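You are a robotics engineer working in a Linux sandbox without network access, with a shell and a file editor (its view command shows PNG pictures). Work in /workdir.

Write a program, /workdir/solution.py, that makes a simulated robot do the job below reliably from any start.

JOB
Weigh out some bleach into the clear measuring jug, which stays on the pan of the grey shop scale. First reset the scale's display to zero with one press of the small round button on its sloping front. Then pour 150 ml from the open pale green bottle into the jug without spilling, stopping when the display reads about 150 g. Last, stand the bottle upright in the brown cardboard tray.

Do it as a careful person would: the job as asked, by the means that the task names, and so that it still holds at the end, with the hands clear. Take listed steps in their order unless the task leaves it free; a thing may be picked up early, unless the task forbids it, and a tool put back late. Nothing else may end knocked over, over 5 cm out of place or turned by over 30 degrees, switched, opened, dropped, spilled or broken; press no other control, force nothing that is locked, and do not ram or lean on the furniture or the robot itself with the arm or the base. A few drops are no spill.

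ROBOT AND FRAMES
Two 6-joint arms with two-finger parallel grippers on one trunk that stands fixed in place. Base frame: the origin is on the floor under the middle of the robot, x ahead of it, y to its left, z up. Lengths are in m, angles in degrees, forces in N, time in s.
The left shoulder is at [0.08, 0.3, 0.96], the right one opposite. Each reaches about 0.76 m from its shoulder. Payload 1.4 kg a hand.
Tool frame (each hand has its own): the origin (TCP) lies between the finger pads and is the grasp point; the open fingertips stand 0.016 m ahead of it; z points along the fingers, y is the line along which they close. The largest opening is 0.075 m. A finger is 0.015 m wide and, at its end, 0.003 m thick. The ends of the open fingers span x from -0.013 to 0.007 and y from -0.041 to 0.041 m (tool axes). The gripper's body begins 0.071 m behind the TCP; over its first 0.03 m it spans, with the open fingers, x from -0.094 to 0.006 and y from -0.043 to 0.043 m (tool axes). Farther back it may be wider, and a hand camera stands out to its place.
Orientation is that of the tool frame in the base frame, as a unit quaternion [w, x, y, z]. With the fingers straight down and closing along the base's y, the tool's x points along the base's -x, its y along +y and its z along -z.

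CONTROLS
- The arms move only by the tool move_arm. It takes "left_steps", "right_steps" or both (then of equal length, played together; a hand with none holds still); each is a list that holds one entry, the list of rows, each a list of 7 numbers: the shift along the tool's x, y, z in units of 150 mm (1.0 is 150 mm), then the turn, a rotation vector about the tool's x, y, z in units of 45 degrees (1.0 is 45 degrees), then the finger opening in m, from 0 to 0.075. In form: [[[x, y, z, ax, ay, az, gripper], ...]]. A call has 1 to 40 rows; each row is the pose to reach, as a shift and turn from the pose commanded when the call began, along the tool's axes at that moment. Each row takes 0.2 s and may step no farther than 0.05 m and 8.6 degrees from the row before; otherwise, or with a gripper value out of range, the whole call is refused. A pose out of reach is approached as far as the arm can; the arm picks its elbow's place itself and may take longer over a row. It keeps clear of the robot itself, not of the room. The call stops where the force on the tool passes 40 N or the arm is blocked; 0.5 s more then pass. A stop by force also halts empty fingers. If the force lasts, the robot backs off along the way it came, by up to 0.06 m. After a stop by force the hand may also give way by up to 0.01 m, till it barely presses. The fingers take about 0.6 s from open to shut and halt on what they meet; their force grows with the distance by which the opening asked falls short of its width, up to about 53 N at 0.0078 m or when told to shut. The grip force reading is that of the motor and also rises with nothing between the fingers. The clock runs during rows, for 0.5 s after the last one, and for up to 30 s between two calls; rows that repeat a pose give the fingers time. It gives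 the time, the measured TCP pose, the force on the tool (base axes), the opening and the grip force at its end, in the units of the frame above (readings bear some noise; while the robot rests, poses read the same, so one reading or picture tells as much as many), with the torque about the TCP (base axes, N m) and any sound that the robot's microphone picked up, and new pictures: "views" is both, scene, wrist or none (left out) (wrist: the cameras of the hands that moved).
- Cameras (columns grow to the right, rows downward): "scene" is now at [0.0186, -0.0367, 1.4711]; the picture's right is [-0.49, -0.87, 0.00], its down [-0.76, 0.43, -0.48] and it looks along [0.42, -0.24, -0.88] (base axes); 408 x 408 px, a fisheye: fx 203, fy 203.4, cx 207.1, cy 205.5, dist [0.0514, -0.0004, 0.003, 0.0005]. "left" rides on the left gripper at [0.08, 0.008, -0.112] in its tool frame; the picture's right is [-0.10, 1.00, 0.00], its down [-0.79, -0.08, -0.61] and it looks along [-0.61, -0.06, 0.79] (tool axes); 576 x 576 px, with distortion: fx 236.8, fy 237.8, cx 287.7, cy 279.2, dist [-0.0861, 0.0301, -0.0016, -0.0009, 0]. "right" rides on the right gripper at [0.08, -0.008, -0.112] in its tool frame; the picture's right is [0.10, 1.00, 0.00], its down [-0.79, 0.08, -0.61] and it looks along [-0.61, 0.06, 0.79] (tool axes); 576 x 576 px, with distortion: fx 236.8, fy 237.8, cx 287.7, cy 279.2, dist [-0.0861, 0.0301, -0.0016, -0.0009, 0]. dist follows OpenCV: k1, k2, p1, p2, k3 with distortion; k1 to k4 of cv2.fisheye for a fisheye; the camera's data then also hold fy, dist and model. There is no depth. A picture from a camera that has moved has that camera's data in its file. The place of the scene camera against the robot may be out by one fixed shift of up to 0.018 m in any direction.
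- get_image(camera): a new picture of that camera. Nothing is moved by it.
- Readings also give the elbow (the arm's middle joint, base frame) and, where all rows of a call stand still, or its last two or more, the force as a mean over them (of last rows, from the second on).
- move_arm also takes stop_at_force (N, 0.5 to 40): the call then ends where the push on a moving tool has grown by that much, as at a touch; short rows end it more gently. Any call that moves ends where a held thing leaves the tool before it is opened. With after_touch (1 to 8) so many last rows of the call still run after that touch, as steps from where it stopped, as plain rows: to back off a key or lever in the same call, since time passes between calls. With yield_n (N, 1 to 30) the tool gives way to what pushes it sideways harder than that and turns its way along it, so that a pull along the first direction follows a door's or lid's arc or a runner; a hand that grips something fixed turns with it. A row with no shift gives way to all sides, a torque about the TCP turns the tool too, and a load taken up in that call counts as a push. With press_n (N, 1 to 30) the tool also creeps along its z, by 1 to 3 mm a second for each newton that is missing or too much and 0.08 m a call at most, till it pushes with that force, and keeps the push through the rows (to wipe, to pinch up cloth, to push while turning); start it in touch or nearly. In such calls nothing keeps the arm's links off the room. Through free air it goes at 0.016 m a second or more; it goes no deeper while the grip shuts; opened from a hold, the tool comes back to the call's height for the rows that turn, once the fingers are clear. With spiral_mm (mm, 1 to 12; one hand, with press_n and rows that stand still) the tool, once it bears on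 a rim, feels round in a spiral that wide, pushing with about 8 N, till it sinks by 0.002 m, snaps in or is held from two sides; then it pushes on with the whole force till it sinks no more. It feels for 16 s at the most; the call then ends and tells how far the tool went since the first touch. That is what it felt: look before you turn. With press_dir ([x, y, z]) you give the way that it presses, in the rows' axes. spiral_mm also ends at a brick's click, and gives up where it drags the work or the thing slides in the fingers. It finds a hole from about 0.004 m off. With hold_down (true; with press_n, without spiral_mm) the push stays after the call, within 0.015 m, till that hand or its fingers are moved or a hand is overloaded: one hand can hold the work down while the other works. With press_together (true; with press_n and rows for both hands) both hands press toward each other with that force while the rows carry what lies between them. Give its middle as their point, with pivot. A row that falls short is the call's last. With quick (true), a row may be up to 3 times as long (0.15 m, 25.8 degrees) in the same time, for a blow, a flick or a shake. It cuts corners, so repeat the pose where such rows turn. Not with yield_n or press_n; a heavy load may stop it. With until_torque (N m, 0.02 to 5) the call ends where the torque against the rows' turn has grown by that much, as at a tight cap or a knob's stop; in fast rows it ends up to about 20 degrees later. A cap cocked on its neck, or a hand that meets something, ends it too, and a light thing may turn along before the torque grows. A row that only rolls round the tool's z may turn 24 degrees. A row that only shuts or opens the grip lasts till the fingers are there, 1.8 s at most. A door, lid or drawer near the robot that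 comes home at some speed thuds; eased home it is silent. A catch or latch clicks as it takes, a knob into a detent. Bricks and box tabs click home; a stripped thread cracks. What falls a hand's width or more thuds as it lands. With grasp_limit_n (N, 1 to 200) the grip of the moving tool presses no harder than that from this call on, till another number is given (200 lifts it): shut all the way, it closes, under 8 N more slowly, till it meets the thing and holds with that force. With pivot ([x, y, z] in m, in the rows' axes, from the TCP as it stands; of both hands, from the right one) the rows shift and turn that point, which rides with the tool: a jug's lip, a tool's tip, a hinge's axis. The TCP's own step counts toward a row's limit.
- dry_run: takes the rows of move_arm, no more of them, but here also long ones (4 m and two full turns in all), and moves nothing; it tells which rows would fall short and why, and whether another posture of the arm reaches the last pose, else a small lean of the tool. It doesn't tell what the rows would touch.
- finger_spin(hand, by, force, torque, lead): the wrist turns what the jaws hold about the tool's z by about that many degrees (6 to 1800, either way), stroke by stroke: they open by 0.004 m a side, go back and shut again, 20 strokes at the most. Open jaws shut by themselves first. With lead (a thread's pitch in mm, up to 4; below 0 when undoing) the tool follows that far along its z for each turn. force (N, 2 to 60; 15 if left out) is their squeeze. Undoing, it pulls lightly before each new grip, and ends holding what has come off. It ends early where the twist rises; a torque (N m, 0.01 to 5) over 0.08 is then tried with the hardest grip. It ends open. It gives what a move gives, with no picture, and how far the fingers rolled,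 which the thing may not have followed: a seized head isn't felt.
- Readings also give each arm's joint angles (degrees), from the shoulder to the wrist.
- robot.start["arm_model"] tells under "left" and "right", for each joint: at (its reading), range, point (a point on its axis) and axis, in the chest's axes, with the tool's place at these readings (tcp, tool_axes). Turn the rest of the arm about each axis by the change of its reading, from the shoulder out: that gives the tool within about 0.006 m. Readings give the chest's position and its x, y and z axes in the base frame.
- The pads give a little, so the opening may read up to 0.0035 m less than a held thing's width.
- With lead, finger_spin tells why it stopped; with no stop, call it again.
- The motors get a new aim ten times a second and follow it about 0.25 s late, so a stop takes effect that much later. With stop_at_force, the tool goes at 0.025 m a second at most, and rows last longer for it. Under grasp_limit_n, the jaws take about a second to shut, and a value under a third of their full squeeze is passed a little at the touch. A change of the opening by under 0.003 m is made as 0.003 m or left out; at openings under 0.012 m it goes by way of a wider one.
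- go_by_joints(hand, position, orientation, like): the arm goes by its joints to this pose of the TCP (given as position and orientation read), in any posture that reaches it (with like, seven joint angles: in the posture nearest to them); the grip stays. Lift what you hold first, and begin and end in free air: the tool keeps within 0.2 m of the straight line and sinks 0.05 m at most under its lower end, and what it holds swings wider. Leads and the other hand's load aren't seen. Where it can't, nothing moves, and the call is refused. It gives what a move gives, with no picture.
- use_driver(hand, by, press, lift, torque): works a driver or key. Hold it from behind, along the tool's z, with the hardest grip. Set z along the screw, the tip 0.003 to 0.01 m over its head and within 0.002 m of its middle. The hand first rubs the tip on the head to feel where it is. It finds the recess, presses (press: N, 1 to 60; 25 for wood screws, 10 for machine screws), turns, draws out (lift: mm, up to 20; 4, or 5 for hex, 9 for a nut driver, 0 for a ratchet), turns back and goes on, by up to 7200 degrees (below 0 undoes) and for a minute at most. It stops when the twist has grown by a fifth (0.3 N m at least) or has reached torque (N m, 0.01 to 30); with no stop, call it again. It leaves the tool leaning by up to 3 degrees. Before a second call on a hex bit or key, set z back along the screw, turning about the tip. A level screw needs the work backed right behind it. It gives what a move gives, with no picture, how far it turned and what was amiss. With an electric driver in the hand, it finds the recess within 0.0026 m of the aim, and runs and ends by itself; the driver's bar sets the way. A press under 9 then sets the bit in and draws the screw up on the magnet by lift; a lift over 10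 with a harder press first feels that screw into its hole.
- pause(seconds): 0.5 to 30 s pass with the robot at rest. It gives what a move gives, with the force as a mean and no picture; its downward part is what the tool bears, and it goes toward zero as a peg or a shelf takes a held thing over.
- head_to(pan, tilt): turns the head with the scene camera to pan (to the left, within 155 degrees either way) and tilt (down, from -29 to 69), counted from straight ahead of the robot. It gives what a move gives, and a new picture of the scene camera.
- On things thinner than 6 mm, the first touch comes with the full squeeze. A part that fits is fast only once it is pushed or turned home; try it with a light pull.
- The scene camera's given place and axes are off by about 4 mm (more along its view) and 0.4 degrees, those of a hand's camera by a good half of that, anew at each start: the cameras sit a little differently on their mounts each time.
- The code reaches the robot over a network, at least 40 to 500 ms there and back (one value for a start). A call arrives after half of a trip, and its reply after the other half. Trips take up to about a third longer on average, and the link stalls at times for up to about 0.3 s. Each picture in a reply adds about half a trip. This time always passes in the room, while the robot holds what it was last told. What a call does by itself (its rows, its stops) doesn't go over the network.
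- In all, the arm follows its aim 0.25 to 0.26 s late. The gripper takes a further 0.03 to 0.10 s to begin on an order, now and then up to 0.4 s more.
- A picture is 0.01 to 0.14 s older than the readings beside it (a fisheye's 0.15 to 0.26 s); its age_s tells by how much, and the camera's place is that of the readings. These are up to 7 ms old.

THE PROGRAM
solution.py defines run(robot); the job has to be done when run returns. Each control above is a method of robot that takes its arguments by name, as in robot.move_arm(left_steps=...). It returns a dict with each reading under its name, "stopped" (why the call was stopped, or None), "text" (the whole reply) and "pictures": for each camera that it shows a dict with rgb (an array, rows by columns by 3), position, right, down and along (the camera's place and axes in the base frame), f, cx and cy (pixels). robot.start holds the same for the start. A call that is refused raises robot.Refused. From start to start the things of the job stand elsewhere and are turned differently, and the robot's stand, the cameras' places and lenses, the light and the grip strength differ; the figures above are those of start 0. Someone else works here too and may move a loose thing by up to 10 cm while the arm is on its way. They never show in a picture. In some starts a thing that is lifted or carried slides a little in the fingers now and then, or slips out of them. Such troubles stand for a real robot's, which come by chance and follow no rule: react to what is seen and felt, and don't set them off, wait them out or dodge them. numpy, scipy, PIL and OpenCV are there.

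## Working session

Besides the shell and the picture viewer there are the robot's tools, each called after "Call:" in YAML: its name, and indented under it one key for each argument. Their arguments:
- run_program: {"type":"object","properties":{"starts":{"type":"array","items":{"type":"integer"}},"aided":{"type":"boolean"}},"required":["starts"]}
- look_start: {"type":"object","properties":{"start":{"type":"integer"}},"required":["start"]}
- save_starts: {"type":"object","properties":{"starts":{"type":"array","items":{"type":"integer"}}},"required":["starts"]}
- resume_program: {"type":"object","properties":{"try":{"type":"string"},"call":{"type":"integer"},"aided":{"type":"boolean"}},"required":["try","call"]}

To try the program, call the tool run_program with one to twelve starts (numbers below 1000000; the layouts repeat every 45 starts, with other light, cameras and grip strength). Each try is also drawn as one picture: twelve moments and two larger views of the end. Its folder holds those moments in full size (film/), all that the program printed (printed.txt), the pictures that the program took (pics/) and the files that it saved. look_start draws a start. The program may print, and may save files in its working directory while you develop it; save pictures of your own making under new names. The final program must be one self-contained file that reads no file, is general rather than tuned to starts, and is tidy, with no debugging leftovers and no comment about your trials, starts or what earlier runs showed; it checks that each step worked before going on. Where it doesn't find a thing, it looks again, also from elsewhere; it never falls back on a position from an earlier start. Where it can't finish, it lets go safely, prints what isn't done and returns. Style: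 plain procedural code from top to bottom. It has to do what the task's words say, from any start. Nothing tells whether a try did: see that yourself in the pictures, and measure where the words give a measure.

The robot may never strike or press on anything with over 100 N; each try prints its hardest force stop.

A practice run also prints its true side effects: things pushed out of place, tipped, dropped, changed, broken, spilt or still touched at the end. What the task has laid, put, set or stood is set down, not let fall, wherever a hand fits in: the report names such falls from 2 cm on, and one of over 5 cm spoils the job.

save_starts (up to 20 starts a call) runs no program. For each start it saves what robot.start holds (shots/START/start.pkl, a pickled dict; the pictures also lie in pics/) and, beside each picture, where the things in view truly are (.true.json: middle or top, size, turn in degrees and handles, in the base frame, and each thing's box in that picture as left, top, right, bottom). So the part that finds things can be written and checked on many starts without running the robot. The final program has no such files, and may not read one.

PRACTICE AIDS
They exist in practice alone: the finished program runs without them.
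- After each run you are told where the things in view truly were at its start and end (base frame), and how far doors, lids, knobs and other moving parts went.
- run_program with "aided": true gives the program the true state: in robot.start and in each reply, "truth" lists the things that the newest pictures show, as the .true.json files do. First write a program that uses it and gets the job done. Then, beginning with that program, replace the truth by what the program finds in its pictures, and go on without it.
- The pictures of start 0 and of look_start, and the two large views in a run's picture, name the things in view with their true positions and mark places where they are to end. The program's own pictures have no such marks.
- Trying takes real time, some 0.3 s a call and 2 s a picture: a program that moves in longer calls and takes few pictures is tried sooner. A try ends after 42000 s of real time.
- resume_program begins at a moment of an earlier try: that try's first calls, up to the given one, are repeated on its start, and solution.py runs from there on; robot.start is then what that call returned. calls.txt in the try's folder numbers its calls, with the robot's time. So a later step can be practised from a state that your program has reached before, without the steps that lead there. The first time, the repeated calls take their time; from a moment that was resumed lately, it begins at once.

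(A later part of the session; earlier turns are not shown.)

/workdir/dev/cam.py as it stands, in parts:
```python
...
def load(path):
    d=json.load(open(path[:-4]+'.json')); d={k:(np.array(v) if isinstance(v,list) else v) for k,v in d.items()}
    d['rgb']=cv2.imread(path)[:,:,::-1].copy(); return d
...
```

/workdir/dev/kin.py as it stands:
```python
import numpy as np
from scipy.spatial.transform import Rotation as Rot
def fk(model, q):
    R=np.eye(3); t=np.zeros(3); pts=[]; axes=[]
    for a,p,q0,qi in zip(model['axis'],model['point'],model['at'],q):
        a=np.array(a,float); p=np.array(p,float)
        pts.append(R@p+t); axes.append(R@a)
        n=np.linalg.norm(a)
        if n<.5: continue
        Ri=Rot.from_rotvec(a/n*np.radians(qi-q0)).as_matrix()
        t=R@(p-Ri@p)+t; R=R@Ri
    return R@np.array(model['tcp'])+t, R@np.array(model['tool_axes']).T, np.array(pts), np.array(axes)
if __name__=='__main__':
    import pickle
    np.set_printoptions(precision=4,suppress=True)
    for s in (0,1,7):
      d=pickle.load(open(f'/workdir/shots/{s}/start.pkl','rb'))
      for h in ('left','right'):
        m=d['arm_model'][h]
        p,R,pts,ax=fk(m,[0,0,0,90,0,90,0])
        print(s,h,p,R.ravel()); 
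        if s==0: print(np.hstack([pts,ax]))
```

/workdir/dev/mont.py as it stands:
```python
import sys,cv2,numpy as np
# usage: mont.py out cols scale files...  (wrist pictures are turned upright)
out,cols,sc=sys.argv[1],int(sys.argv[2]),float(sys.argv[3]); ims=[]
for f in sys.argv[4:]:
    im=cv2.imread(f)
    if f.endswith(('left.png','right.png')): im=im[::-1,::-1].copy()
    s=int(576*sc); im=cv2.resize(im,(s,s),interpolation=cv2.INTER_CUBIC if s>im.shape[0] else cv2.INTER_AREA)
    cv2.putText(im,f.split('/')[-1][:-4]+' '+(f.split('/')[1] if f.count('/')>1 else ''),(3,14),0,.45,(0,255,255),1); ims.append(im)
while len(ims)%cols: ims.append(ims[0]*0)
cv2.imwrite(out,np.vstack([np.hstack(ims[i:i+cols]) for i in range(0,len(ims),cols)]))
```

View /workdir/tmp/a.png

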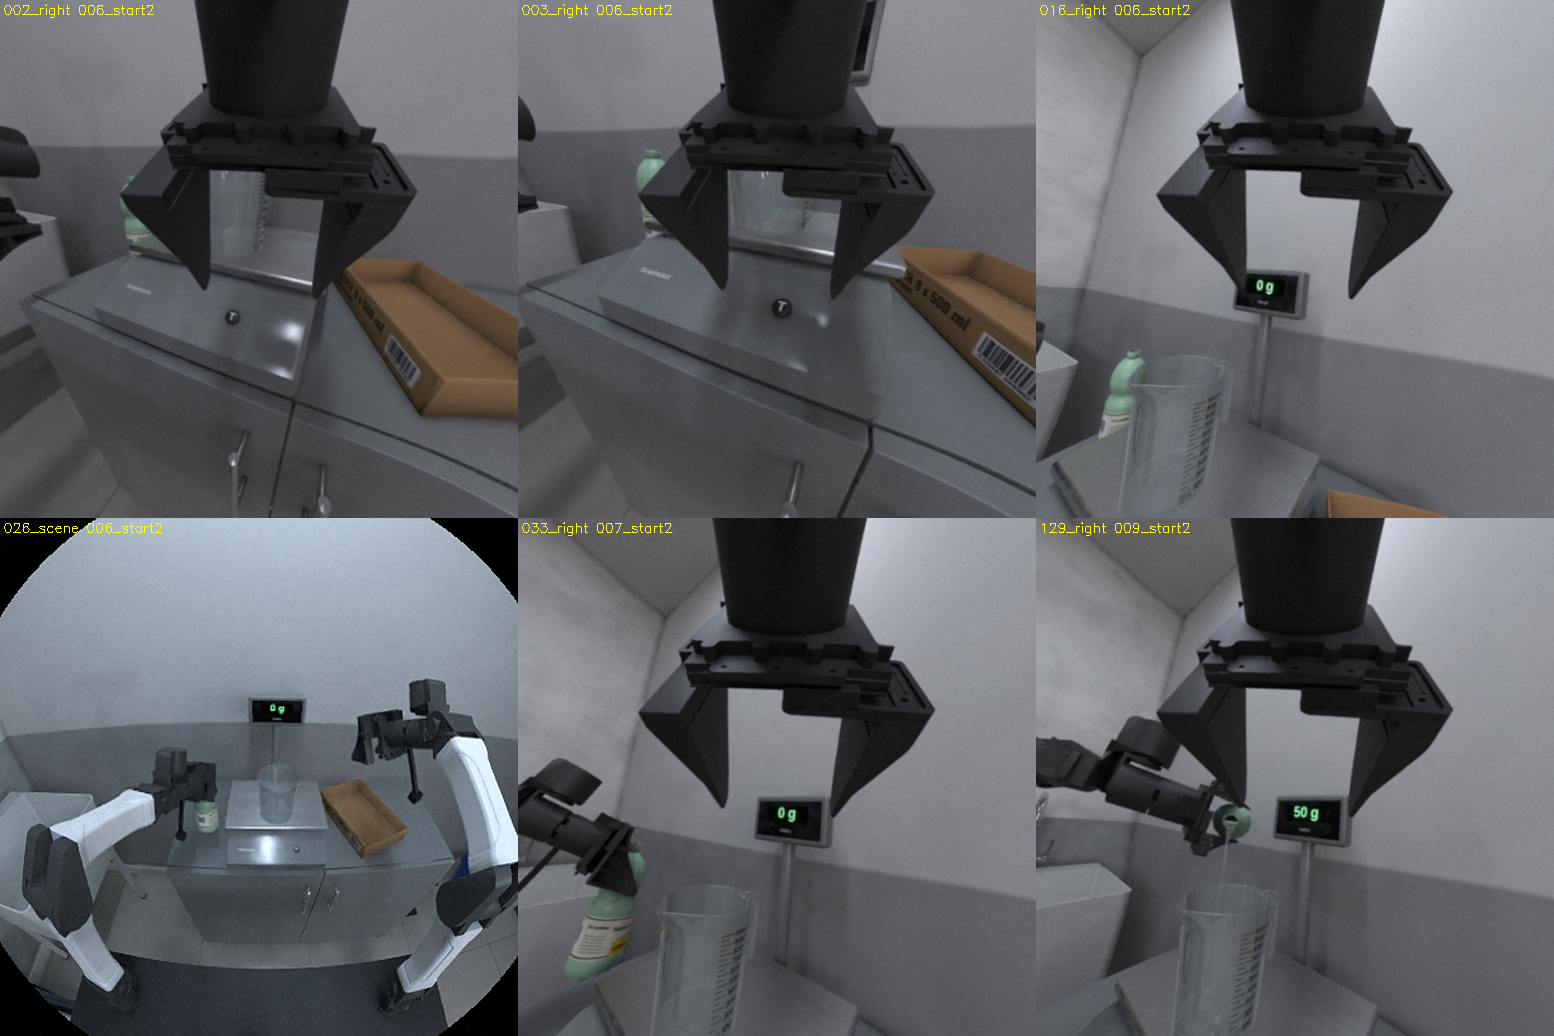

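```bash
cd /workdir && cat runs/010_start2/printed.txt | cut -c1-600; python3 - <<'E'
import json,glob,numpy as np
for s in range(45):
    T={}
    for f in glob.glob(f'shots/{s}/pics/*.true.json'):
        for t in json.load(open(f))['things']: T[t['name']]=t
    sc=T['shop scale']['centre']; b=T.get('yellow-stickered bleach bottle',{}).get('centre'); tr=T.get('bleach tray',{}); j=T['measuring jug']
    print(s,sc[:2],'bottle',b and b[:2], b and np.round(np.array(b[:2])-sc[:2],3),'tray',tr.get('centre',[0,0])[:2],tr.get('yaw'),'jug',np.round(np.array(j['centre'][:2])-sc[:2],3),j['yaw'])
E
```

```text
l t 5.2 p [0.421 0.12  1.117] err [ 0.9  0.5 -2.8] [0.  1.  0.2] F [2.8, -0.7, 1.8] w 0.075 0.0   
r t 10.2 p [ 0.36  -0.143  1.126] err [-0.2 -3.2 -4.2] [-0.3  1.2 -0.6] F [0.8, -0.5, -0.3] w 0.075 0.1   
r t 12.0 p [ 0.36  -0.044  1.179] err [-0.3 -4.2 -1.4] [-0.5  0.2 -0.6] F [-3.9, -0.8, -3.8] w 0.075 0.0   
r t 13.2 p [ 0.377 -0.06   1.132] err [-3.2  0.2  1.8] [ 0.6 -0.1  0.3] F [-5.5, -0.4, -5.4] w 0.075 0.0   
0.7262231062146123 20 right hand would fall short: row 1 (row 1: the arm would meet the other arm; short by 0.151 m and 10.0 degrees; no clear posture reaches the last pose from here; it does with the tool turned by [12.0, -9.0, 0.0] degrees about the base axes)
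0.7465252842335617 15 right hand would fall short: row 1 (row 1: the arm would meet the other arm; short by 0.152 m and 11.0 degrees; no clear posture reaches the last pose from here; it does with the tool turned by [23.0, -19.0, 0.0] degrees about the base axes)
0.7605918747922568 15 right hand would fall short: row 1 (row 1: the arm would meet the other arm; short by 0.159 m and 11.0 degrees; no clear posture reaches the last pose from here)
0.7746612162745725 10 right hand would fall short: row 1 (row 1: the arm would meet the other arm; short by 0.165 m and 12.0 degrees; no clear posture reaches the last pose from here)
0 [0.69, -0.1] bottle [0.729, 0.174] [0.039 0.274] tray [0.683, -0.47] -179.0 jug [-0.015  0.   ] 0.0
1 [0.64, -0.05] bottle [0.524, 0.272] [-0.116  0.322] tray [0.656, -0.409] -10.0 jug [-0.015  0.   ] 0.0
2 [0.64, -0.05] bottle [0.679, 0.227] [0.039 0.277] tray [0.673, -0.37] -159.0 jug [-0.015  0.   ] 0.0
3 [0.64, -0.05] bottle [0.582, 0.165] [-0.058  0.215] tray [0.649, -0.454] -169.0 jug [-0.015  0.   ] 0.0
4 [0.64, -0.05] bottle [0.524, 0.243] [-0.116  0.293] tray [0.697, -0.492] -69.0 jug [-0.015  0.   ] 0.0
5 [0.69, 0.0] bottle [0.717, 0.233] [0.027 0.233] tray [0.703, -0.468] -113.0 jug [-0.015  0.   ] 0.0
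6 [0.64, -0.05] bottle [0.527, 0.181] [-0.113  0.231] tray [0.644, -0.411] 67.0 jug [-0.015  0.   ] 0.0
7 [0.64, -0.05] bottle [0.511, 0.193] [-0.129  0.243] tray [0.694, -0.468] 159.0 jug [-0.015  0.   ] 0.0
8 [0.69, 0.0] bottle [0.641, 0.303] [-0.049  0.303] tray [0.786, -0.405] -71.0 jug [-0.015  0.   ] 0.0
9 [0.64, 0.0] bottle [0.595, 0.246] [-0.045  0.246] tray [0.673, -0.447] 104.0 jug [-0.015  0.   ] 0.0
10 [0.69, -0.1] bottle [0.662, 0.141] [-0.028  0.241] tray [0.645, -0.528] 81.0 jug [-0.015  0.   ] 0.0
11 [0.64, 0.0] bottle [0.646, 0.305] [0.006 0.305] tray [0.677, -0.43] -99.0 jug [-0.015  0.   ] 0.0
12 [0.64, -0.05] bottle [0.52, 0.179] [-0.12   0.229] tray [0.619, -0.494] 59.0 jug [-0.015  0.   ] 0.0
13 [0.64, -0.05] bottle [0.604, 0.254] [-0.036  0.304] tray [0.695, -0.507] 144.0 jug [-0.015  0.   ] 0.0
14 [0.64, -0.1] bottle [0.578, 0.193] [-0.062  0.293] tray [0.601, -0.525] 88.0 jug [-0.015  0.   ] 0.0
15 [0.64, -0.05] bottle [0.54, 0.265] [-0.1    0.315] tray [0.656, -0.429] -63.0 jug [-0.015  0.   ] 0.0
16 [0.69, 0.0] bottle [0.703, 0.245] [0.013 0.245] tray [0.701, -0.459] -74.0 jug [-0.015  0.   ] 0.0
17 [0.69, -0.1] bottle [0.586, 0.21] [-0.104  0.31 ] tray [0.74, -0.454] 131.0 jug [-0.015  0.   ] 0.0
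18 [0.64, 0.0] bottle [0.502, 0.318] [-0.138  0.318] tray [0.701, -0.391] -77.0 jug [-0.015  0.   ] 0.0
19 [0.64, -0.05] bottle [0.713, 0.208] [0.073 0.258] tray [0.615, -0.483] 112.0 jug [-0.015  0.   ] 0.0
20 [0.64, 0.05] bottle [0.545, 0.363] [-0.095  0.313] tray [0.647, -0.369] 141.0 jug [-0.015  0.   ] 0.0
21 [0.64, -0.1] bottle [0.53, 0.133] [-0.11   0.233] tray [0.696, -0.547] 90.0 jug [-0.015  0.   ] 0.0
22 [0.64, 0.0] bottle [0.649, 0.25] [0.009 0.25 ] tray [0.65, -0.4] 169.0 jug [-0.015  0.   ] 0.0
23 [0.64, -0.05] bottle [0.588, 0.183] [-0.052  0.233] tray [0.669, -0.409] 4.0 jug [-0.015  0.   ] 0.0
24 [0.64, -0.05] bottle [0.588, 0.244] [-0.052  0.294] tray [0.699, -0.466] 44.0 jug [-0.015  0.   ] 0.0
25 [0.64, -0.05] bottle [0.582, 0.235] [-0.058  0.285] tray [0.586, -0.448] -84.0 jug [-0.015  0.   ] 0.0
26 [0.64, -0.05] bottle [0.672, 0.192] [0.032 0.242] tray [0.631, -0.5] -53.0 jug [-0.015  0.   ] 0.0
27 [0.64, 0.0] bottle [0.62, 0.268] [-0.02   0.268] tray [0.641, -0.383] 87.0 jug [-0.015  0.   ] 0.0
28 [0.64, -0.05] bottle [0.509, 0.205] [-0.131  0.255] tray [0.727, -0.402] -110.0 jug [-0.015  0.   ] 0.0
29 [0.64, -0.1] bottle [0.714, 0.173] [0.074 0.273] tray [0.64, -0.519] -53.0 jug [-0.015  0.   ] 0.0
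30 [0.64, -0.05] bottle [0.547, 0.223] [-0.093  0.273] tray [0.679, -0.42] -139.0 jug [-0.015  0.   ] 0.0
31 [0.64, -0.05] bottle [0.516, 0.241] [-0.124  0.291] tray [0.656, -0.438] 59.0 jug [-0.015  0.   ] 0.0
32 [0.69, -0.1] bottle [0.773, 0.168] [0.083 0.268] tray [0.682, -0.496] -141.0 jug [-0.015  0.   ] 0.0
33 [0.69, 0.0] bottle [0.773, 0.226] [0.083 0.226] tray [0.785, -0.354] 6.0 jug [-0.015  0.   ] 0.0
34 [0.64, 0.05] bottle [0.539, 0.333] [-0.101  0.283] tray [0.704, -0.373] 27.0 jug [-0.015  0.   ] 0.0
35 [0.64, -0.05] bottle [0.574, 0.177] [-0.066  0.227] tray [0.633, -0.476] -158.0 jug [-0.015  0.   ] 0.0
36 [0.64, -0.05] bottle [0.579, 0.234] [-0.061  0.284] tray [0.712, -0.417] -37.0 jug [-0.015  0.   ] 0.0
37 [0.64, -0.05] bottle [0.609, 0.199] [-0.031  0.249] tray [0.666, -0.445] 177.0 jug [-0.015  0.   ] 0.0
38 [0.64, -0.1] bottle [0.552, 0.193] [-0.088  0.293] tray [0.664, -0.527] -49.0 jug [-0.015  0.   ] 0.0
39 [0.64, 0.0] bottle [0.517, 0.283] [-0.123  0.283] tray [0.665, -0.432] 112.0 jug [-0.015  0.   ] 0.0
40 [0.64, -0.05] bottle [0.54, 0.203] [-0.1    0.253] tray [0.693, -0.463] -21.0 jug [-0.015  0.   ] 0.0
41 [0.64, -0.05] bottle [0.622, 0.235] [-0.018  0.285] tray [0.716, -0.406] -70.0 jug [-0.015  0.   ] 0.0
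42 [0.64, -0.05] bottle [0.63, 0.208] [-0.01   0.258] tray [0.628, -0.428] 55.0 jug [-0.015  0.   ] 0.0
43 [0.64, 0.0] bottle [0.6, 0.303] [-0.04   0.303] tray [0.697, -0.343] 101.0 jug [-0.015  0.   ] 0.0
44 [0.69, -0.05] bottle [0.648, 0.259] [-0.042  0.309] tray [0.663, -0.462] -64.0 jug [-0.015  0.   ] 0.0
```

```bash
cd /workdir && python3 - <<'E'
import cv2,numpy as np,glob
fs=sorted(glob.glob('runs/009_start2/pics/*_right.png'))
ims=[cv2.resize(cv2.imread(f)[::-1,::-1][295:375,250:360],None,fx=4,fy=4,interpolation=cv2.INTER_CUBIC) for f in fs[8:20]]
cv2.imwrite('tmp/b.png',np.vstack([np.hstack(ims[i:i+3]) for i in range(0,len(ims),3)]))
E
python3 dev/mont.py tmp/a.png 3 0.9 runs/006_start2/pics/01[2-4]_scene.png runs/006_start2/pics/01[2-4]_right.png; ls runs/006_start2/film
```

```text
00_0s.png
01_1s.png
02_11s.png
03_12s.png
04_13s.png
05_14s.png
06_17s.png
07_18s.png
08_24s.png
09_30s.png
10_42s.png
11_42s.png
```

View /workdir/tmp/b.png

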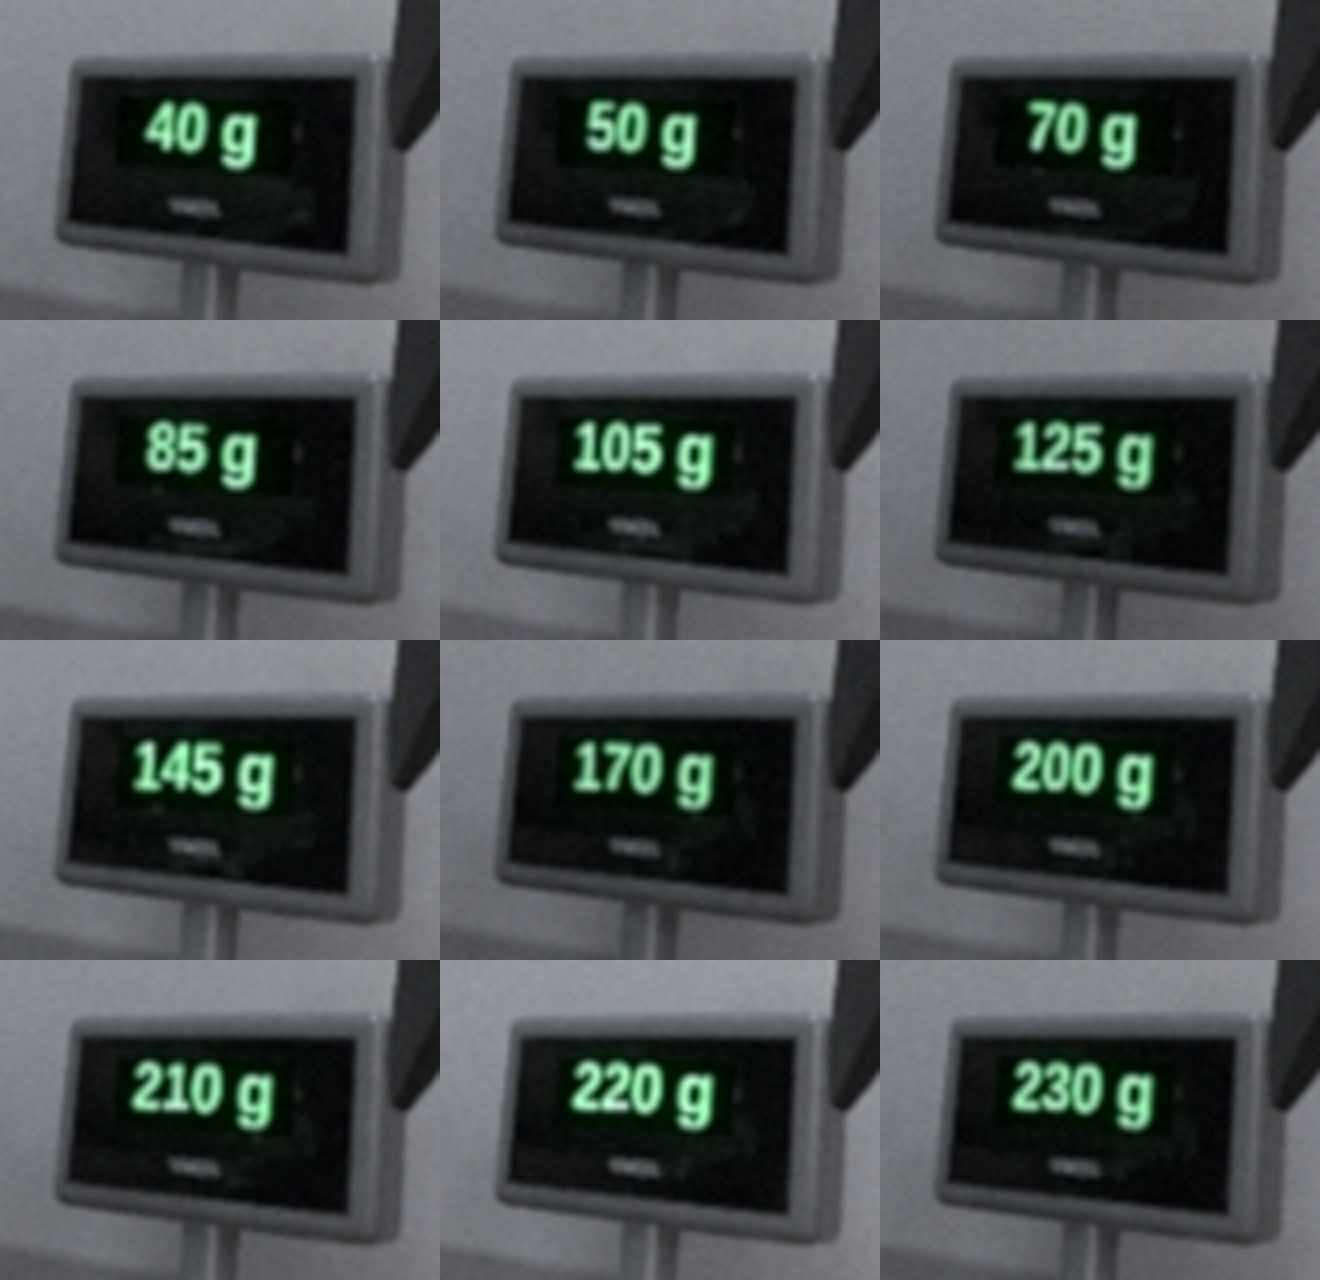

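View /workdir/tmp/a.png

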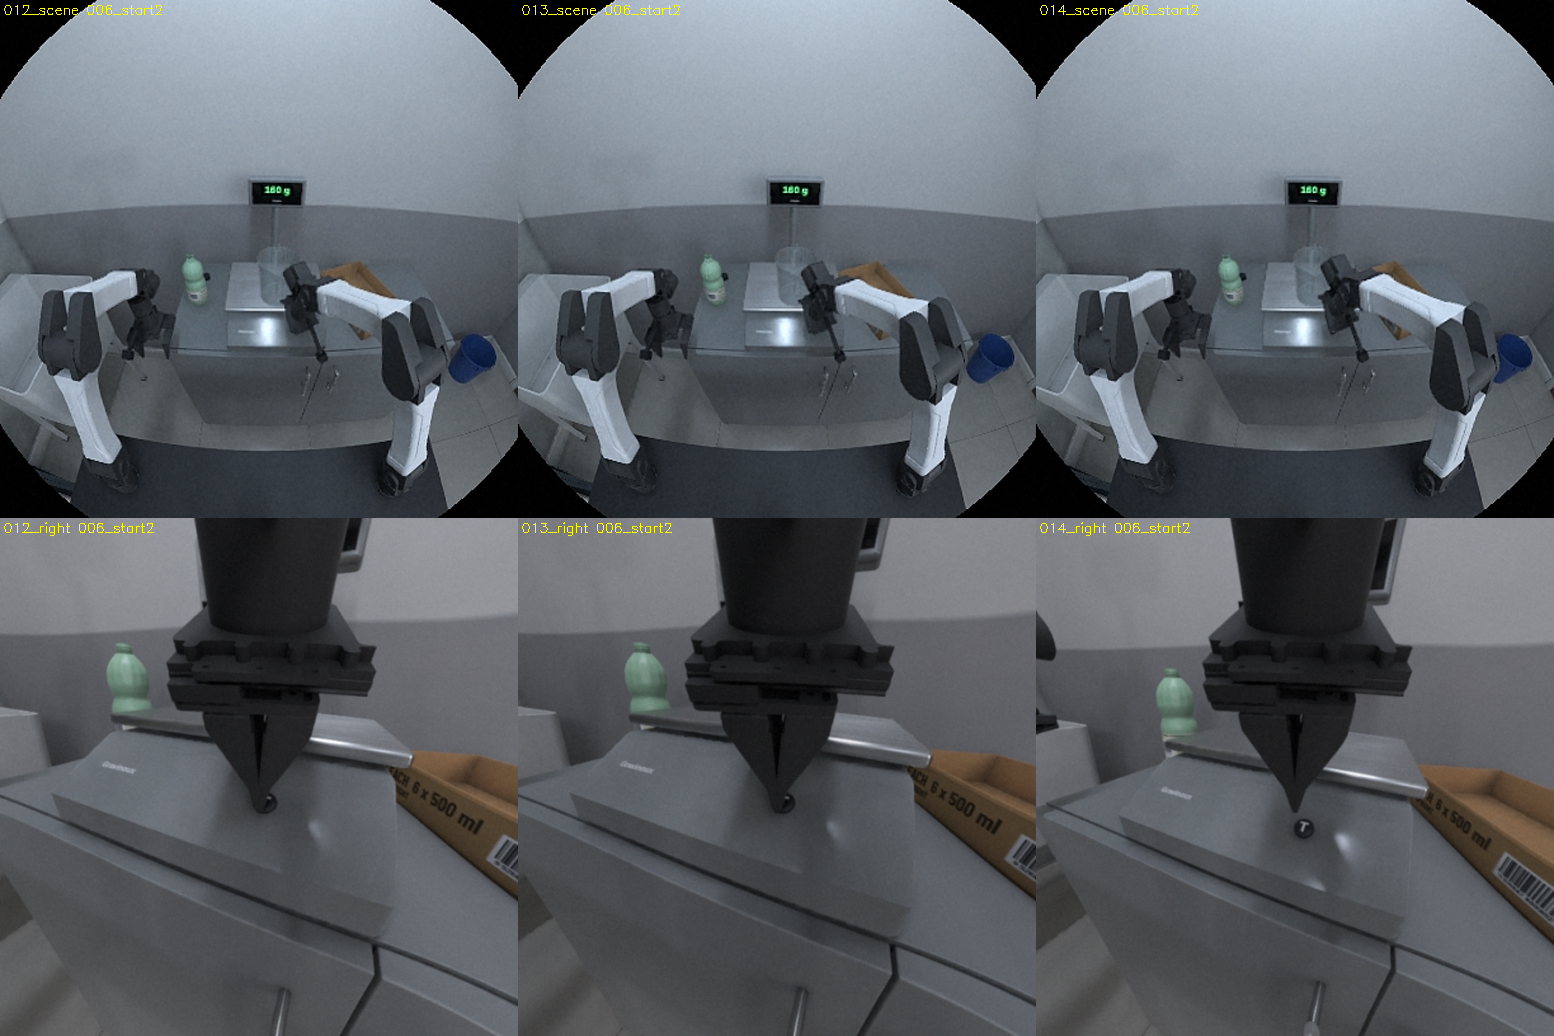

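```bash
cd /workdir
cat > dev/ik.py <<'E'
import numpy as np,pickle,sys
sys.path.insert(0,'/workdir/dev')
from kin import fk
from scipy.optimize import least_squares
from scipy.spatial.transform import Rotation
D=pickle.load(open('/workdir/shots/0/start.pkl','rb'))
def tool_axes(azimuth, pitch, roll=0.0):
    return Rotation.from_euler("ZYZ", [azimuth, 90 + pitch, roll], degrees=True).as_matrix()
def ik(h,p,R,q0=None):
    m=D['arm_model'][h]; rg=np.array(m['range'],float); idx=[0,1,3,4,5,6]
    q=np.array(m['at'],float) if q0 is None else q0.copy()
    def f(x):
        qq=q.copy(); qq[idx]=x; pp,RR,_,_=fk(m,qq)
        return np.r_[(pp+[0,0,.96]-p)*1000,np.degrees(Rotation.from_matrix(RR@R.T).as_rotvec())*3]
    x0=np.clip(q[idx],rg[idx,0]+.01,rg[idx,1]-.01)
    r=least_squares(f,x0,bounds=(rg[idx,0],rg[idx,1])); q[idx]=r.x
    return q,np.linalg.norm(r.fun)
if __name__=='__main__':
    np.set_printoptions(precision=1,suppress=True,linewidth=200)
    print(D['arm_model']['left']['range'],D['arm_model']['right']['range'])
    for x in (.28,.3,.33,.35,.38,.42,.5,.6,.7,.77,.8,.82):
        for pitch,z in ((15,.931),(20,.97),(30,1.0)):
            q,e=ik('left',np.array([x,.3,z]),tool_axes(0,pitch)); print(x,pitch,q,round(e,1),end=' | ')
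        print()
E
python3 dev/ik.py
```

```text
[[-148.0, 173.0], [-88.0, 118.0], [0.0, 0.0], [2.0, 175.0], [-88.0, 88.0], [2.0, 178.0], [-118.0, 118.0]] [[-148.0, 173.0], [-88.0, 118.0], [0.0, 0.0], [2.0, 175.0], [-88.0, 88.0], [2.0, 178.0], [-118.0, 118.0]]
0.28 15 [  0.  -86.    0.  175.   17.1  90.    0. ] 4.3 | 0.28 20 [  0.  -74.8   0.  163.8  21.   90.    0. ] 0.0 | 0.28 30 [  0.  -60.3   0.  148.5  31.7  90.    0. ] 0.0 | 
0.3 15 [  0.  -71.3   0.  175.    2.8  90.    0. ] 5.6 | 0.3 20 [  0.  -66.2   0.  163.8  12.4  90.    0. ] 0.0 | 0.3 30 [  0.  -54.3   0.  148.   26.4  90.    0. ] 0.0 | 
0.33 15 [  0.  -51.5   0.  175.  -17.9  90.    0. ] 2.1 | 0.33 20 [  0.  -53.4   0.  162.6   0.8  90.    0. ] 0.0 | 0.33 30 [  0.  -45.4   0.  146.2  19.2  90.    0. ] 0.0 | 
0.35 15 [  0.  -39.6   0.  173.8 -29.1  90.    0. ] 0.0 | 0.35 20 [  0.  -45.3   0.  161.   -5.7  90.    0. ] 0.0 | 0.35 30 [  0.  -39.6   0.  144.5  15.1  90.    0. ] 0.0 | 
0.38 15 [  0.  -25.5   0.  169.4 -38.9  90.    0. ] 0.0 | 0.38 20 [  0.  -34.2   0.  157.6 -13.4  90.    0. ] 0.0 | 0.38 30 [ -0.  -31.2   0.  141.2  10.   90.    0. ] 0.0 | 
0.42 15 [ -0.  -12.    0.  162.1 -45.1  90.    0. ] 0.0 | 0.42 20 [ -0.  -21.5   0.  151.6 -20.1  90.    0. ] 0.0 | 0.42 30 [ -0.  -20.8   0.  135.6   5.2  90.    0. ] 0.0 | 
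0.5 15 [ -0.    6.4   0.  145.  -46.5  90.    0. ] 0.0 | 0.5 20 [ -0.   -1.5   0.  136.3 -24.9  90.    0. ] 0.0 | 0.5 30 [ -0.   -2.1   0.  120.9   1.2  90.    0. ] 0.0 | 
0.6 15 [ -0.   24.3   0.  120.3 -39.6  90.    0. ] 0.0 | 0.6 20 [ -0.   18.9   0.  112.3 -21.2  90.    0. ] 0.0 | 0.6 30 [-0.  19.2  0.  96.2  4.6 90.   0. ] 0.0 | 
0.7 15 [ -0.   42.2   0.   89.9 -27.1  90.    0. ] 0.0 | 0.7 20 [ -0.   39.3   0.   80.8 -10.1  90.    0. ] 0.0 | 0.7 30 [-0.  43.5  0.  58.7 17.8 90.   0. ] 0.0 | 
0.77 15 [ -0.   58.4   0.   59.7 -13.1  90.    0. ] 0.0 | 0.77 20 [-0.  59.3  0.  44.7  6.  90.   0. ] 0.0 | 0.77 30 [-0.  69.5  0.  13.8 32.7 90.   0. ] 16.0 | 
0.8 15 [-0.  69.6  0.  37.8 -2.4 90.   0. ] 0.0 | 0.8 20 [-0.  75.9  0.  13.8 18.7 90.   0. ] 7.3 | 0.8 30 [-0.  71.8  0.  13.8 26.  90.   0. ] 34.6 | 
0.82 15 [-0.  82.2  0.  13.8  7.7 90.   0. ] 6.7 | 0.82 20 [-0.  77.5  0.  13.8 14.1 90.   0. ] 21.6 | 0.82 30 [-0.  73.2  0.  13.8 21.6 90.   0. ] 47.8 | 
```

```bash
mkdir -p /workdir/src && cd /workdir && cat > src/a_head.py <<'E'
"""Zero the shop scale, weigh 150 g of bleach into the jug and stand the bottle in the tray.

The right hand presses the button, pours and puts the bottle away. The left hand brings the bottle within
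the right hand's reach, and then holds its camera where it sees the display, the jug and the bottle.
"""
import cv2
import numpy as np
from scipy.ndimage import map_coordinates
from scipy.optimize import least_squares
from scipy.spatial.transform import Rotation

AHEAD, LEFT, UP = np.eye(3)

# The bottle: heights above its foot, and its radius at these heights.
BOTTLE_H = np.array([0, 4, 10, 18, 80, 88, 95, 100, 105, 111, 117, 123, 130, 140, 150,
                     158, 165, 172, 178, 184, 186, 201]) / 1000
BOTTLE_R = np.array([27, 30.5, 33, 34.5, 34.8, 34.6, 33.6, 31.9, 29.7, 28, 29.2, 31.4, 33.1, 33.7, 32.9,
                     31.2, 28.3, 24, 19, 13, 12, 11.8]) / 1000
WAIST, MOUTH, LABEL = 0.111, 0.201, (0.0225, 0.0795)

# The scale's parts, from the point on the counter under its middle.
COUNTER = 0.82
DIGITS = np.array([0.133, 0.0, 0.385])
PAN = np.array([[0.141, 0.158, 0.103], [-0.09, 0.158, 0.103], [-0.09, -0.158, 0.103], [0.141, -0.158, 0.103]])
BUTTON, BUTTON_SLOPE, BUTTON_RADIUS = np.array([-0.144, -0.06, 0.066]), 30.7, 0.008
JUG_RIM = np.array([-0.015, 0.0, 0.25])
TRAY_HALF, TRAY_HEIGHT = np.array([0.15, 0.10]), 0.06

# The robot: each arm's upright axis and resting pose, and places in the tool frame.
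ARM_BASE = {"left": np.array([0.06, 0.3, 0.0]), "right": np.array([0.06, -0.3, 0.0])}
REST = {"left": ([0.33, 0.45, 1.08], 30, 35), "right": ([0.36, -0.2, 1.06], 18, 35)}
FINGERTIP, ROLL_AXIS = np.array([-0.002, 0.0, 0.016]), np.array([-0.044, 0.0, 0.0])
OPEN, GRASP_PITCH = 0.075, 15

# Per hand: the commanded pose, the commanded opening, and the shift and turn that make up for the soft joints.
aim, opening, allowance = {}, {}, {}


# Geometry

def unit(v):
    return v / np.linalg.norm(v, axis=-1, keepdims=True)


def across(axis):
    """Two unit vectors square to the axis and to each other."""
    first = unit(np.cross(axis, np.eye(3)[np.argmin(np.abs(axis))]))
    return first, np.cross(axis, first)


def turn(degrees):
    """The matrix of a rotation vector."""
    return Rotation.from_rotvec(degrees, degrees=True).as_matrix()


def turn_of(matrix):
    """The rotation vector of a matrix."""
    return Rotation.from_matrix(matrix).as_rotvec(degrees=True)


def tool_axes(azimuth, pitch, roll=0.0):
    """Tool axes for fingers that point toward the azimuth and by pitch below the level."""
    return Rotation.from_euler("ZYZ", [azimuth, 90 + pitch, roll], degrees=True).as_matrix()


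def bearing(hand, point):
    """Azimuth and level distance of a point from an arm's upright axis."""
    x, y, _ = point - ARM_BASE[hand]
    return np.degrees(np.arctan2(y, x)), np.hypot(x, y)


def grid(*spans):
    return np.stack(np.meshgrid(*spans, indexing="ij"), -1).reshape(-1, len(spans))


def border(corners, count):
    """Points along a level outline whose corners run anticlockwise, with its outward normals."""
    sides = np.roll(corners, -1, axis=0) - corners
    parts = np.linspace(0.06, 0.94, count)[:, None]
    return (corners[:, None] + parts * sides[:, None]).reshape(-1, 3), np.repeat(unit(np.cross(sides, UP)), count, 0)


def circle(radius, angles):
    """Points on a level circle, with its outward normals."""
    outward = np.c_[np.cos(angles), np.sin(angles), np.zeros(len(angles))]
    return radius * outward, outward


def silhouette(eye, heights, radii, slopes):
    """Points and outward normals where the sides of an upright turned shape are seen edge on."""
    spread = np.arccos(np.clip((radii - slopes * (heights - eye[2])) / np.hypot(*eye[:2]), -1, 1))
    heights, radii, slopes = (np.tile(v, 2)[:, None] for v in (heights, radii, slopes))
    points, outward = circle(radii, np.arctan2(eye[1], eye[0]) + np.r_[spread, -spread])
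    return points + heights * UP, unit(outward - slopes * UP)


E
cat > src/b_pictures.py <<'E'
# Pictures

def camera_axes(pic):
    return np.array([pic["right"], pic["down"], pic["along"]], float)


def project(pic, points):
    x, y, z = np.moveaxis((points - np.asarray(pic["position"])) @ camera_axes(pic).T, -1, 0)
    k = pic["dist"]
    if pic["model"] == "fisheye":
        r = np.maximum(np.hypot(x, y), 1e-9)
        angle = np.arctan2(r, z)
        gain = angle * np.polyval([k[3], k[2], k[1], k[0], 1], angle * angle) / r
        u, v = x * gain, y * gain
    else:
        a, b = x / np.maximum(z, 1e-3), y / np.maximum(z, 1e-3)
        r2 = a * a + b * b
        gain = np.polyval([k[4], k[1], k[0], 1], r2)
        u = a * gain + 2 * k[2] * a * b + k[3] * (r2 + 2 * a * a)
        v = b * gain + k[2] * (r2 + 2 * b * b) + 2 * k[3] * a * b
    return np.stack([pic["cx"] + pic["f"] * u, pic["cy"] + pic["fy"] * v], -1)


def ray(pic, pixel):
    matrix = np.array([[pic["f"], 0, pic["cx"]], [0, pic["fy"], pic["cy"]], [0, 0, 1]])
    undistort = cv2.fisheye.undistortPoints if pic["model"] == "fisheye" else cv2.undistortPoints
    flat = undistort(np.reshape(pixel, (1, 1, 2)), matrix, np.array(pic["dist"], float))
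    return unit(np.append(flat, 1) @ camera_axes(pic))


def sample(image, pixels):
    return map_coordinates(image, [pixels[..., 1], pixels[..., 0]], order=1, mode="nearest")


def balanced(pic, blur=0.6):
    """The picture with its colour cast taken out, so that the room is grey."""
    rgb = cv2.GaussianBlur(pic["rgb"].astype(np.float32), (0, 0), blur)
    lit = rgb[::4, ::4][rgb[::4, ::4].mean(2) > 35]
    return rgb / np.median(lit / lit.mean(1, keepdims=True), axis=0)


def greenness(pic, blur=0.6):
    rgb = balanced(pic, blur)
    return (rgb[..., 1] - 0.5 * (rgb[..., 0] + rgb[..., 2])) / (rgb.mean(2) + 20)


def brownness(pic):
    rgb = balanced(pic)
    return np.clip(((rgb[..., 0] - rgb[..., 2]) / (rgb.mean(2) + 20) - 0.15) / 0.2, 0, 1)


def darkness(pic, blur=0.6):
    return -np.log(cv2.GaussianBlur(pic["rgb"].astype(np.float32).mean(2), (0, 0), blur) + 15)


def edge_drops(pic, image, points, normals, band):
    """How much the image falls from band pixels inside of a model's edge to band pixels outside of it."""
    pixels = project(pic, points)
    outward = band * edge_normals(pic, points, normals)
    return sample(image, pixels - outward) - sample(image, pixels + outward)


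def edge_normals(pic, points, normals):
    return unit(project(pic, points + 0.001 * normals) - project(pic, points))


def best_shift(pic, image, contrast, points, normals, shifts, step):
    """The shift that lays an outline best on the edges of a bright patch of the image, and how well, from 0 to 1."""
    band = max(1.0, step * pic["f"] / np.linalg.norm(points.mean(0) - pic["position"]))
    soft = cv2.GaussianBlur(image, (0, 0), 0.4 * band)
    score = np.tanh(edge_drops(pic, soft, points + shifts[:, None], normals, band) / contrast).mean(1)
    return shifts[np.argmax(score)], score.max()


def fit_shape(pic, image, contrast, shape, origin, axes, search, step, lean):
    """Fit a shape that is brighter in the image than its surroundings, up to search metres from a guess.

    shape(eye) gives its edge points and their outward normals in its own frame. lean is how far, in degrees, it
    is likely to be turned from the guess. Gives its origin, its axes and the share of its edges that were seen.
    """
    eye = np.asarray(pic["position"])

    def edges_at(change):
        place, turned = origin + change[:3], turn(change[3:]) @ axes
        points, normals = shape((eye - place) @ turned)
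        return place + points @ turned.T, normals @ turned.T

    span, sight = np.arange(-search, search + 1e-6, step), unit(origin - eye)
    shifts = grid(np.linspace(-search, search, 9), span, span) @ np.array([sight, *across(sight)])
    change = np.r_[best_shift(pic, image, 2 * contrast, *edges_at(np.zeros(6)), shifts, step)[0], 0, 0, 0]
    pixel = np.linalg.norm(origin + change[:3] - eye) / pic["f"]
    ruler = np.linspace(-1, 1, 33)
    for reach in np.maximum(np.array([3, 2, 1.25, 0.75]) * step / pixel, 2.0):
        points, normals = edges_at(change)
        outward = edge_normals(pic, points, normals)[:, None]
        lines = project(pic, points)[:, None] + reach * ruler[:, None] * outward
        drop = sample(image, lines - 1.5 * outward) - sample(image, lines + 1.5 * outward)
        best = np.argmax(drop * (1 - 0.25 * ruler ** 2), axis=1)[:, None]
        peak = np.take_along_axis(drop, best, 1)
        weight = np.clip(drop - 0.7 * peak, 1e-9, None) * (reach * np.abs(ruler - ruler[best]) < 2.5)
        found = (lines * weight[..., None]).sum(1) / weight.sum(1, keepdims=True)
        seen = (peak[:, 0] > contrast) & np.all((found > 2) & (found < len(image) - 3), axis=1)

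        def misfit(change):
            gaps = ((project(pic, edges_at(change)[0]) - found) * outward[:, 0]).sum(1)
            return np.r_[gaps * seen, change[:3] / 0.1, change[3:] / lean]

        fit = least_squares(misfit, change, loss="cauchy", f_scale=max(0.7, reach / 4),
                            x_scale=[0.01] * 3 + [5] * 3, max_nfev=12)
        change = fit.x
    share = np.mean(seen & (np.abs(fit.fun[:-6]) < 0.6 + 0.0007 / pixel))
    return origin + change[:3], turn(change[3:]) @ axes, share


E
cat > src/c_things.py <<'E'
# The things of the job

def find_scale(pic):
    """The point on the counter under the scale's middle, from its glowing digits and its pan's edges, or None."""
    rgb = balanced(pic, 1.0)
    glow = (rgb[..., 1] - np.maximum(rgb[..., 0], rgb[..., 2])) * (cv2.erode(rgb[..., 1], np.ones((15, 15))) < 45)
    glow *= greenness(pic, 2.0) > 0.24
    pooled = cv2.GaussianBlur(glow, (0, 0), 5)
    if pooled.max() < 4:
        return None
    _, labels = cv2.connectedComponents((pooled > 0.25 * pooled.max()).astype(np.uint8))
    rows, columns = np.nonzero(labels == labels.flat[np.argmax(pooled)])
    digits = np.average(np.c_[columns, rows], axis=0, weights=np.clip(glow[rows, columns], 1e-3, None))
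    places = pic["position"] + np.arange(0.55, 1.15, 0.003)[:, None] * ray(pic, digits) - DIGITS
    places = places[np.abs(places[:, 2] - COUNTER) < 0.04]
    if not len(places):
        return None
    places = (places[:, None] + grid([0.0], np.linspace(-0.006, 0.006, 5), [-0.003, 0, 0.003])).reshape(-1, 3)
    points, normals = border(PAN, 14)
    drops = edge_drops(pic, darkness(pic, 0.7), places[:, None] + points, normals, 1.0)
    score = np.abs(np.tanh(drops / 0.15).reshape(len(places), 4, -1).mean(2)) @ [1, 2, 1, 1] / 5
    print("scale", places[np.argmax(score)], score.max())  #dev
    return places[np.argmax(score)] if score.max() > 0.5 else None


def find_button(pic, guess, search):
    """The middle of the dark round button, or None."""
    rim = circle(BUTTON_RADIUS, np.radians(np.arange(0, 360, 15)))
    middle, _, share = fit_shape(pic, darkness(pic), 0.12, lambda eye: rim, guess, turn(-BUTTON_SLOPE * LEFT),
                                 search, 0.0012, 1.0)
    print("button", middle, round(share, 2))  #dev
    return middle if share > 0.65 else None


def bottle_edges(eye):
    """The borders of the bottle's green parts, measured from its waist."""
    heights = np.r_[0.008, 0.013, 0.018, np.arange(0.085, 0.182, 0.004), 0.191, 0.196]
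    below, radii, above = (np.interp(heights + off, BOTTLE_H, BOTTLE_R) for off in (-0.002, 0, 0.002))
    parts = [silhouette(eye, heights - WAIST, radii, (above - below) / 0.004)]
    level = eye[2] + WAIST
    for height, radius, far, sign in ((MOUTH, 0.0112, level > MOUTH, 1), (0.001, 0.0285, level < 0, -1),
                                      (LABEL[0], 0.0348, False, 1), (LABEL[1], 0.0348, False, -1)):
        ring = circle(radius, np.arctan2(eye[1], eye[0]) + np.pi * far + np.linspace(-0.9, 0.9, 7))[0]
        parts.append((ring + (height - WAIST) * UP, np.tile(sign * UP, (7, 1))))
    return np.vstack([part[0] for part in parts]), np.vstack([part[1] for part in parts])


def fit_bottle(pic, waist, axes, search=0.04, lean=5.0):
    """The bottle's waist and axes in a hand camera's picture, and the share of its outline that was seen."""
    return fit_shape(pic, np.clip(greenness(pic), 0, 0.14), 0.045, bottle_edges, waist, axes, search, 0.004, lean)


def counter_map(scale, step):
    """Points on the counter's top, in rows along x and columns along y."""
    xs, ys = np.arange(-0.26, 0.34, step), np.arange(-0.8, 0.5, step)
    return scale + grid(xs, ys, [0.0]).reshape(len(xs), len(ys), 3)


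def find_standing_bottle(pic, scale):
    """The waist of the bottle that stands on the counter in a scene picture, or None."""
    green = np.clip(greenness(pic), 0, 0.14)
    feet = counter_map(scale, 0.01).reshape(-1, 3)
    weights = {0.03: -2, 0.1: 1, 0.12: 1, 0.14: 1, 0.16: 1, 0.18: 1, 0.195: 1, 0.25: -3}
    score = sum(weight * sample(green, project(pic, feet + height * UP)) for height, weight in weights.items())
    score[np.linalg.norm(project(pic, feet + 0.15 * UP) - project(pic, scale + DIGITS), axis=1) < 25] = 0
    waist = feet[np.argmax(score)] + WAIST * UP
    points, normals = bottle_edges(pic["position"] - waist)
    span = np.arange(-0.05, 0.051, 0.002)
    shift, match = best_shift(pic, green, 0.09, waist + points, normals, grid(span, span, [0.0]), 0.005)
    print("bottle in scene", waist + shift, round(match, 2))  #dev
    return waist + shift if match > 0.35 else None


def find_tray(pic, scale):
    """The tray's middle on the counter and its axes, the first along its length, or None."""
    step = 0.005
    ground, brown = counter_map(scale, step), brownness(pic)
    covered = np.minimum(sample(brown, project(pic, ground)), sample(brown, project(pic, ground + TRAY_HEIGHT * UP)))
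    span = np.arange(-42, 43) * step
    best, tray = 0.6, None
    for azimuth in range(0, 180, 3):
        axes = turn(azimuth * UP)
        outside = (np.abs((grid(span, span, [0.0]) @ axes)[:, :2]) - TRAY_HALF).max(1).reshape(len(span), -1)
        inside = np.clip(0.5 - outside / step, 0, 1)
        kernel = (inside - (1 - inside) * (outside < 0.03)) / inside.sum()
        score = cv2.filter2D(covered, -1, kernel, borderType=cv2.BORDER_CONSTANT)
        if score.max() > best:
            best, tray = score.max(), (ground.reshape(-1, 3)[np.argmax(score)], axes)
    print("tray", tray and (tray[0], turn_of(tray[1])[2]), round(best, 2))  #dev
    return tray


E
cat > dev/lib.py <<'E'
import glob,sys,json,numpy as np,cv2
np.set_printoptions(precision=4,suppress=True,linewidth=200)
exec(''.join(open(f).read() for f in sorted(glob.glob('/workdir/src/[a-d]_*.py'))))
def load(path):
    d=json.load(open(path[:-4]+'.json')); d={k:(np.array(v) if isinstance(v,list) else v) for k,v in d.items()}
    d['rgb']=cv2.imread(path)[:,:,::-1].copy(); return d
def truth(s):
    T={}
    for f in glob.glob(f'/workdir/shots/{s%45}/pics/*.true.json'):
        for t in json.load(open(f))['things']: T[t['name']]=t
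    sc=np.array(T['shop scale']['centre']); sc[2]=.82
    return sc,T
E
cat > tmp/t10.py <<'E'
exec(open('/workdir/dev/lib.py').read())
import time,io,contextlib
sc,T=truth(2)
for n in (2,3,4,8,9,14):
    pic=load(f'runs/006_start2/pics/{n:03d}_right.png'); t=time.time(); find_button(pic,sc+BUTTON,.036); print(time.time()-t)
for n in (18,19,21,22,23,24):
    pic=load(f'runs/006_start2/pics/{n:03d}_left.png'); t=time.time(); w,a,q=fit_bottle(pic,np.array([.679,.227,.931]),np.eye(3)); print(w,a[:,2],q,time.time()-t)
pic=load('runs/006_start2/pics/026_scene.png'); s=find_scale(pic); find_tray(pic,s); print(T['bleach tray'])
E1=[];B=[]
for s in range(48):
    sc,T=truth(s); pic=load(f'shots/{s}/pics/000_scene.png')
    f=io.StringIO()
    with contextlib.redirect_stdout(f):
        e=find_scale(pic); b=find_standing_bottle(pic,e)
    bt=T.get('yellow-stickered bleach bottle')
    print(s,((e-sc)*1000).round(0),f.getvalue().split()[-1],f.getvalue().split('\n')[0].split()[-1][:4],None if b is None or bt is None else ((b-e-bt['centre']+sc)[:2]*1000).round(0))
    E1.append(e-sc)
print(np.mean(E1,0),np.std(E1,0))
E
python3 tmp/t10.py
```

```text
button [ 0.4699 -0.1228  0.909 ] 1.0
0.2976341247558594
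button [ 0.4783 -0.1139  0.8975] 1.0
0.1901841163635254
button [ 0.4782 -0.114   0.8977] 1.0
0.18877625465393066
button [ 0.4817 -0.1152  0.8937] 0.83
0.190476655960083
button [ 0.4823 -0.1151  0.8929] 0.79
0.18397951126098633
button [ 0.4781 -0.1137  0.8981] 1.0
0.20214581489562988
[0.6805 0.2213 0.9581] [-0.0117 -0.0623  0.998 ] 0.8977272727272727 0.13613462448120117
[0.6804 0.2216 0.9556] [-0.0153 -0.0612  0.998 ] 0.9659090909090909 0.13428592681884766
[0.6807 0.2228 0.9533] [-0.0236 -0.0591  0.998 ] 0.875 0.143660306930542
[0.6855 0.222  0.9524] [-0.1541 -0.0041  0.9881] 0.45454545454545453 0.158949613571167
[0.6824 0.2248 0.9502] [-0.105  -0.0219  0.9942] 0.5113636363636364 0.15178942680358887
[0.6882 0.2216 0.9517] [-0.129  -0.047   0.9905] 0.45454545454545453 0.14287996292114258
scale [ 0.6543 -0.0398  0.8167] 0.8763469934463501
tray (array([ 0.6943, -0.3598,  0.8167]), np.float64(21.000000000000004)) 0.88
{'name': 'bleach tray', 'centre': [0.673, -0.37, 0.85], 'size': [0.3, 0.2, 0.06], 'yaw': -159.0, 'tilt': 0, 'foot_top_z': [0.82, 0.88]}
0 [ 7.  1. -1.] 0.59 0.74 [13.  2.]
1 [15.  7. -1.] 0.58 0.78 [6. 2.]
2 [13. 10. -4.] 0.56 0.88 [11.  3.]
3 [-1. -8. -4.] 0.55 0.82 [8. 1.]
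4 [-17.   7.   0.] 0.53 0.81 [6. 1.]
5 [-13.   8.  -1.] 0.59 0.82 [ 9. -1.]
6 [-7. -0. -1.] 0.57 0.81 [ 5. -1.]
7 [-5. 14.  9.] 0.57 0.76 [9. 3.]
8 [-1. -4.  3.] 0.62 0.77 [11.  3.]
9 [ 4. 10. -6.] 0.56 0.82 [7. 2.]
10 [ 4. -3. -1.] 0.58 0.77 [6. 1.]
11 [-12.  -7.  -4.] 0.57 0.82 [10.  1.]
12 [-17.   2.   9.] 0.51 0.80 [10.  1.]
13 [-4.  7. -9.] 0.61 0.77 [10.  4.]
14 [ 4. 12.  1.] 0.56 0.77 [ 4. -1.]
15 [-9. -8.  1.] 0.52 0.83 [10.  1.]
16 [-6. -2.  2.] 0.57 0.79 [ 3. -1.]
17 [ 5. -4.  4.] 0.58 0.82 [6. 0.]
18 [-13.   8.   5.] 0.5 0.80 [ 8. -2.]
19 [ 4. -1.  2.] 0.58 0.82 [5. 2.]
20 [ 5. -8.  4.] 0.06 0.83 None
21 [ 3. -1. -1.] 0.51 0.80 [6. 1.]
22 [ 4. 10.  3.] 0.57 0.80 [7. 0.]
23 [9. 6. 4.] 0.55 0.83 [4. 1.]
24 [-5.  6.  6.] 0.57 0.80 [8. 2.]
25 [-13.  -3.  -2.] 0.56 0.78 [8. 3.]
26 [ -2. -11.   6.] 0.6 0.80 [6. 0.]
27 [-5.  7. -1.] 0.58 0.81 [8. 2.]
28 [ -7. -13.   3.] 0.57 0.87 [5. 1.]
29 [  7.  -2. -11.] 0.56 0.76 [10.  3.]
30 [-15.   7.   3.] 0.54 0.85 [9. 1.]
31 [ 9.  8. -2.] 0.53 0.86 [8. 1.]
32 [1. 9. 3.] 0.62 0.76 [9. 2.]
33 [-22.  11.   4.] 0.58 0.88 [7. 0.]
34 [ -3. -12.  -0.] 0.18 0.76 None
35 [ 4. -3. -2.] 0.54 0.79 [8. 1.]
36 [-10.  16.  -1.] 0.57 0.80 [7. 4.]
37 [-10.  17.  -2.] 0.57 0.81 [9. 3.]
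38 [8. 2. 0.] 0.59 0.76 [6. 5.]
39 [ 8. -1.  1.] 0.56 0.83 [5. 1.]
40 [-9. 14. -1.] 0.58 0.81 [8. 1.]
41 [ 2. -5.  7.] 0.58 0.82 [10.  3.]
42 [ 4.  5. -8.] 0.59 0.82 [8. 4.]
43 [ 3. -9.  2.] 0.54 0.85 [12. -1.]
44 [15.  1.  2.] 0.59 0.73 [8. 3.]
45 [-11.   5.   2.] 0.54 0.78 [3. 2.]
46 [ 3.  9. -2.] 0.58 0.80 [10.  6.]
47 [1. 9. 2.] 0.58 0.83 [9. 5.]
[-0.0016  0.0026  0.0005] [0.0089 0.0078 0.0042]
```

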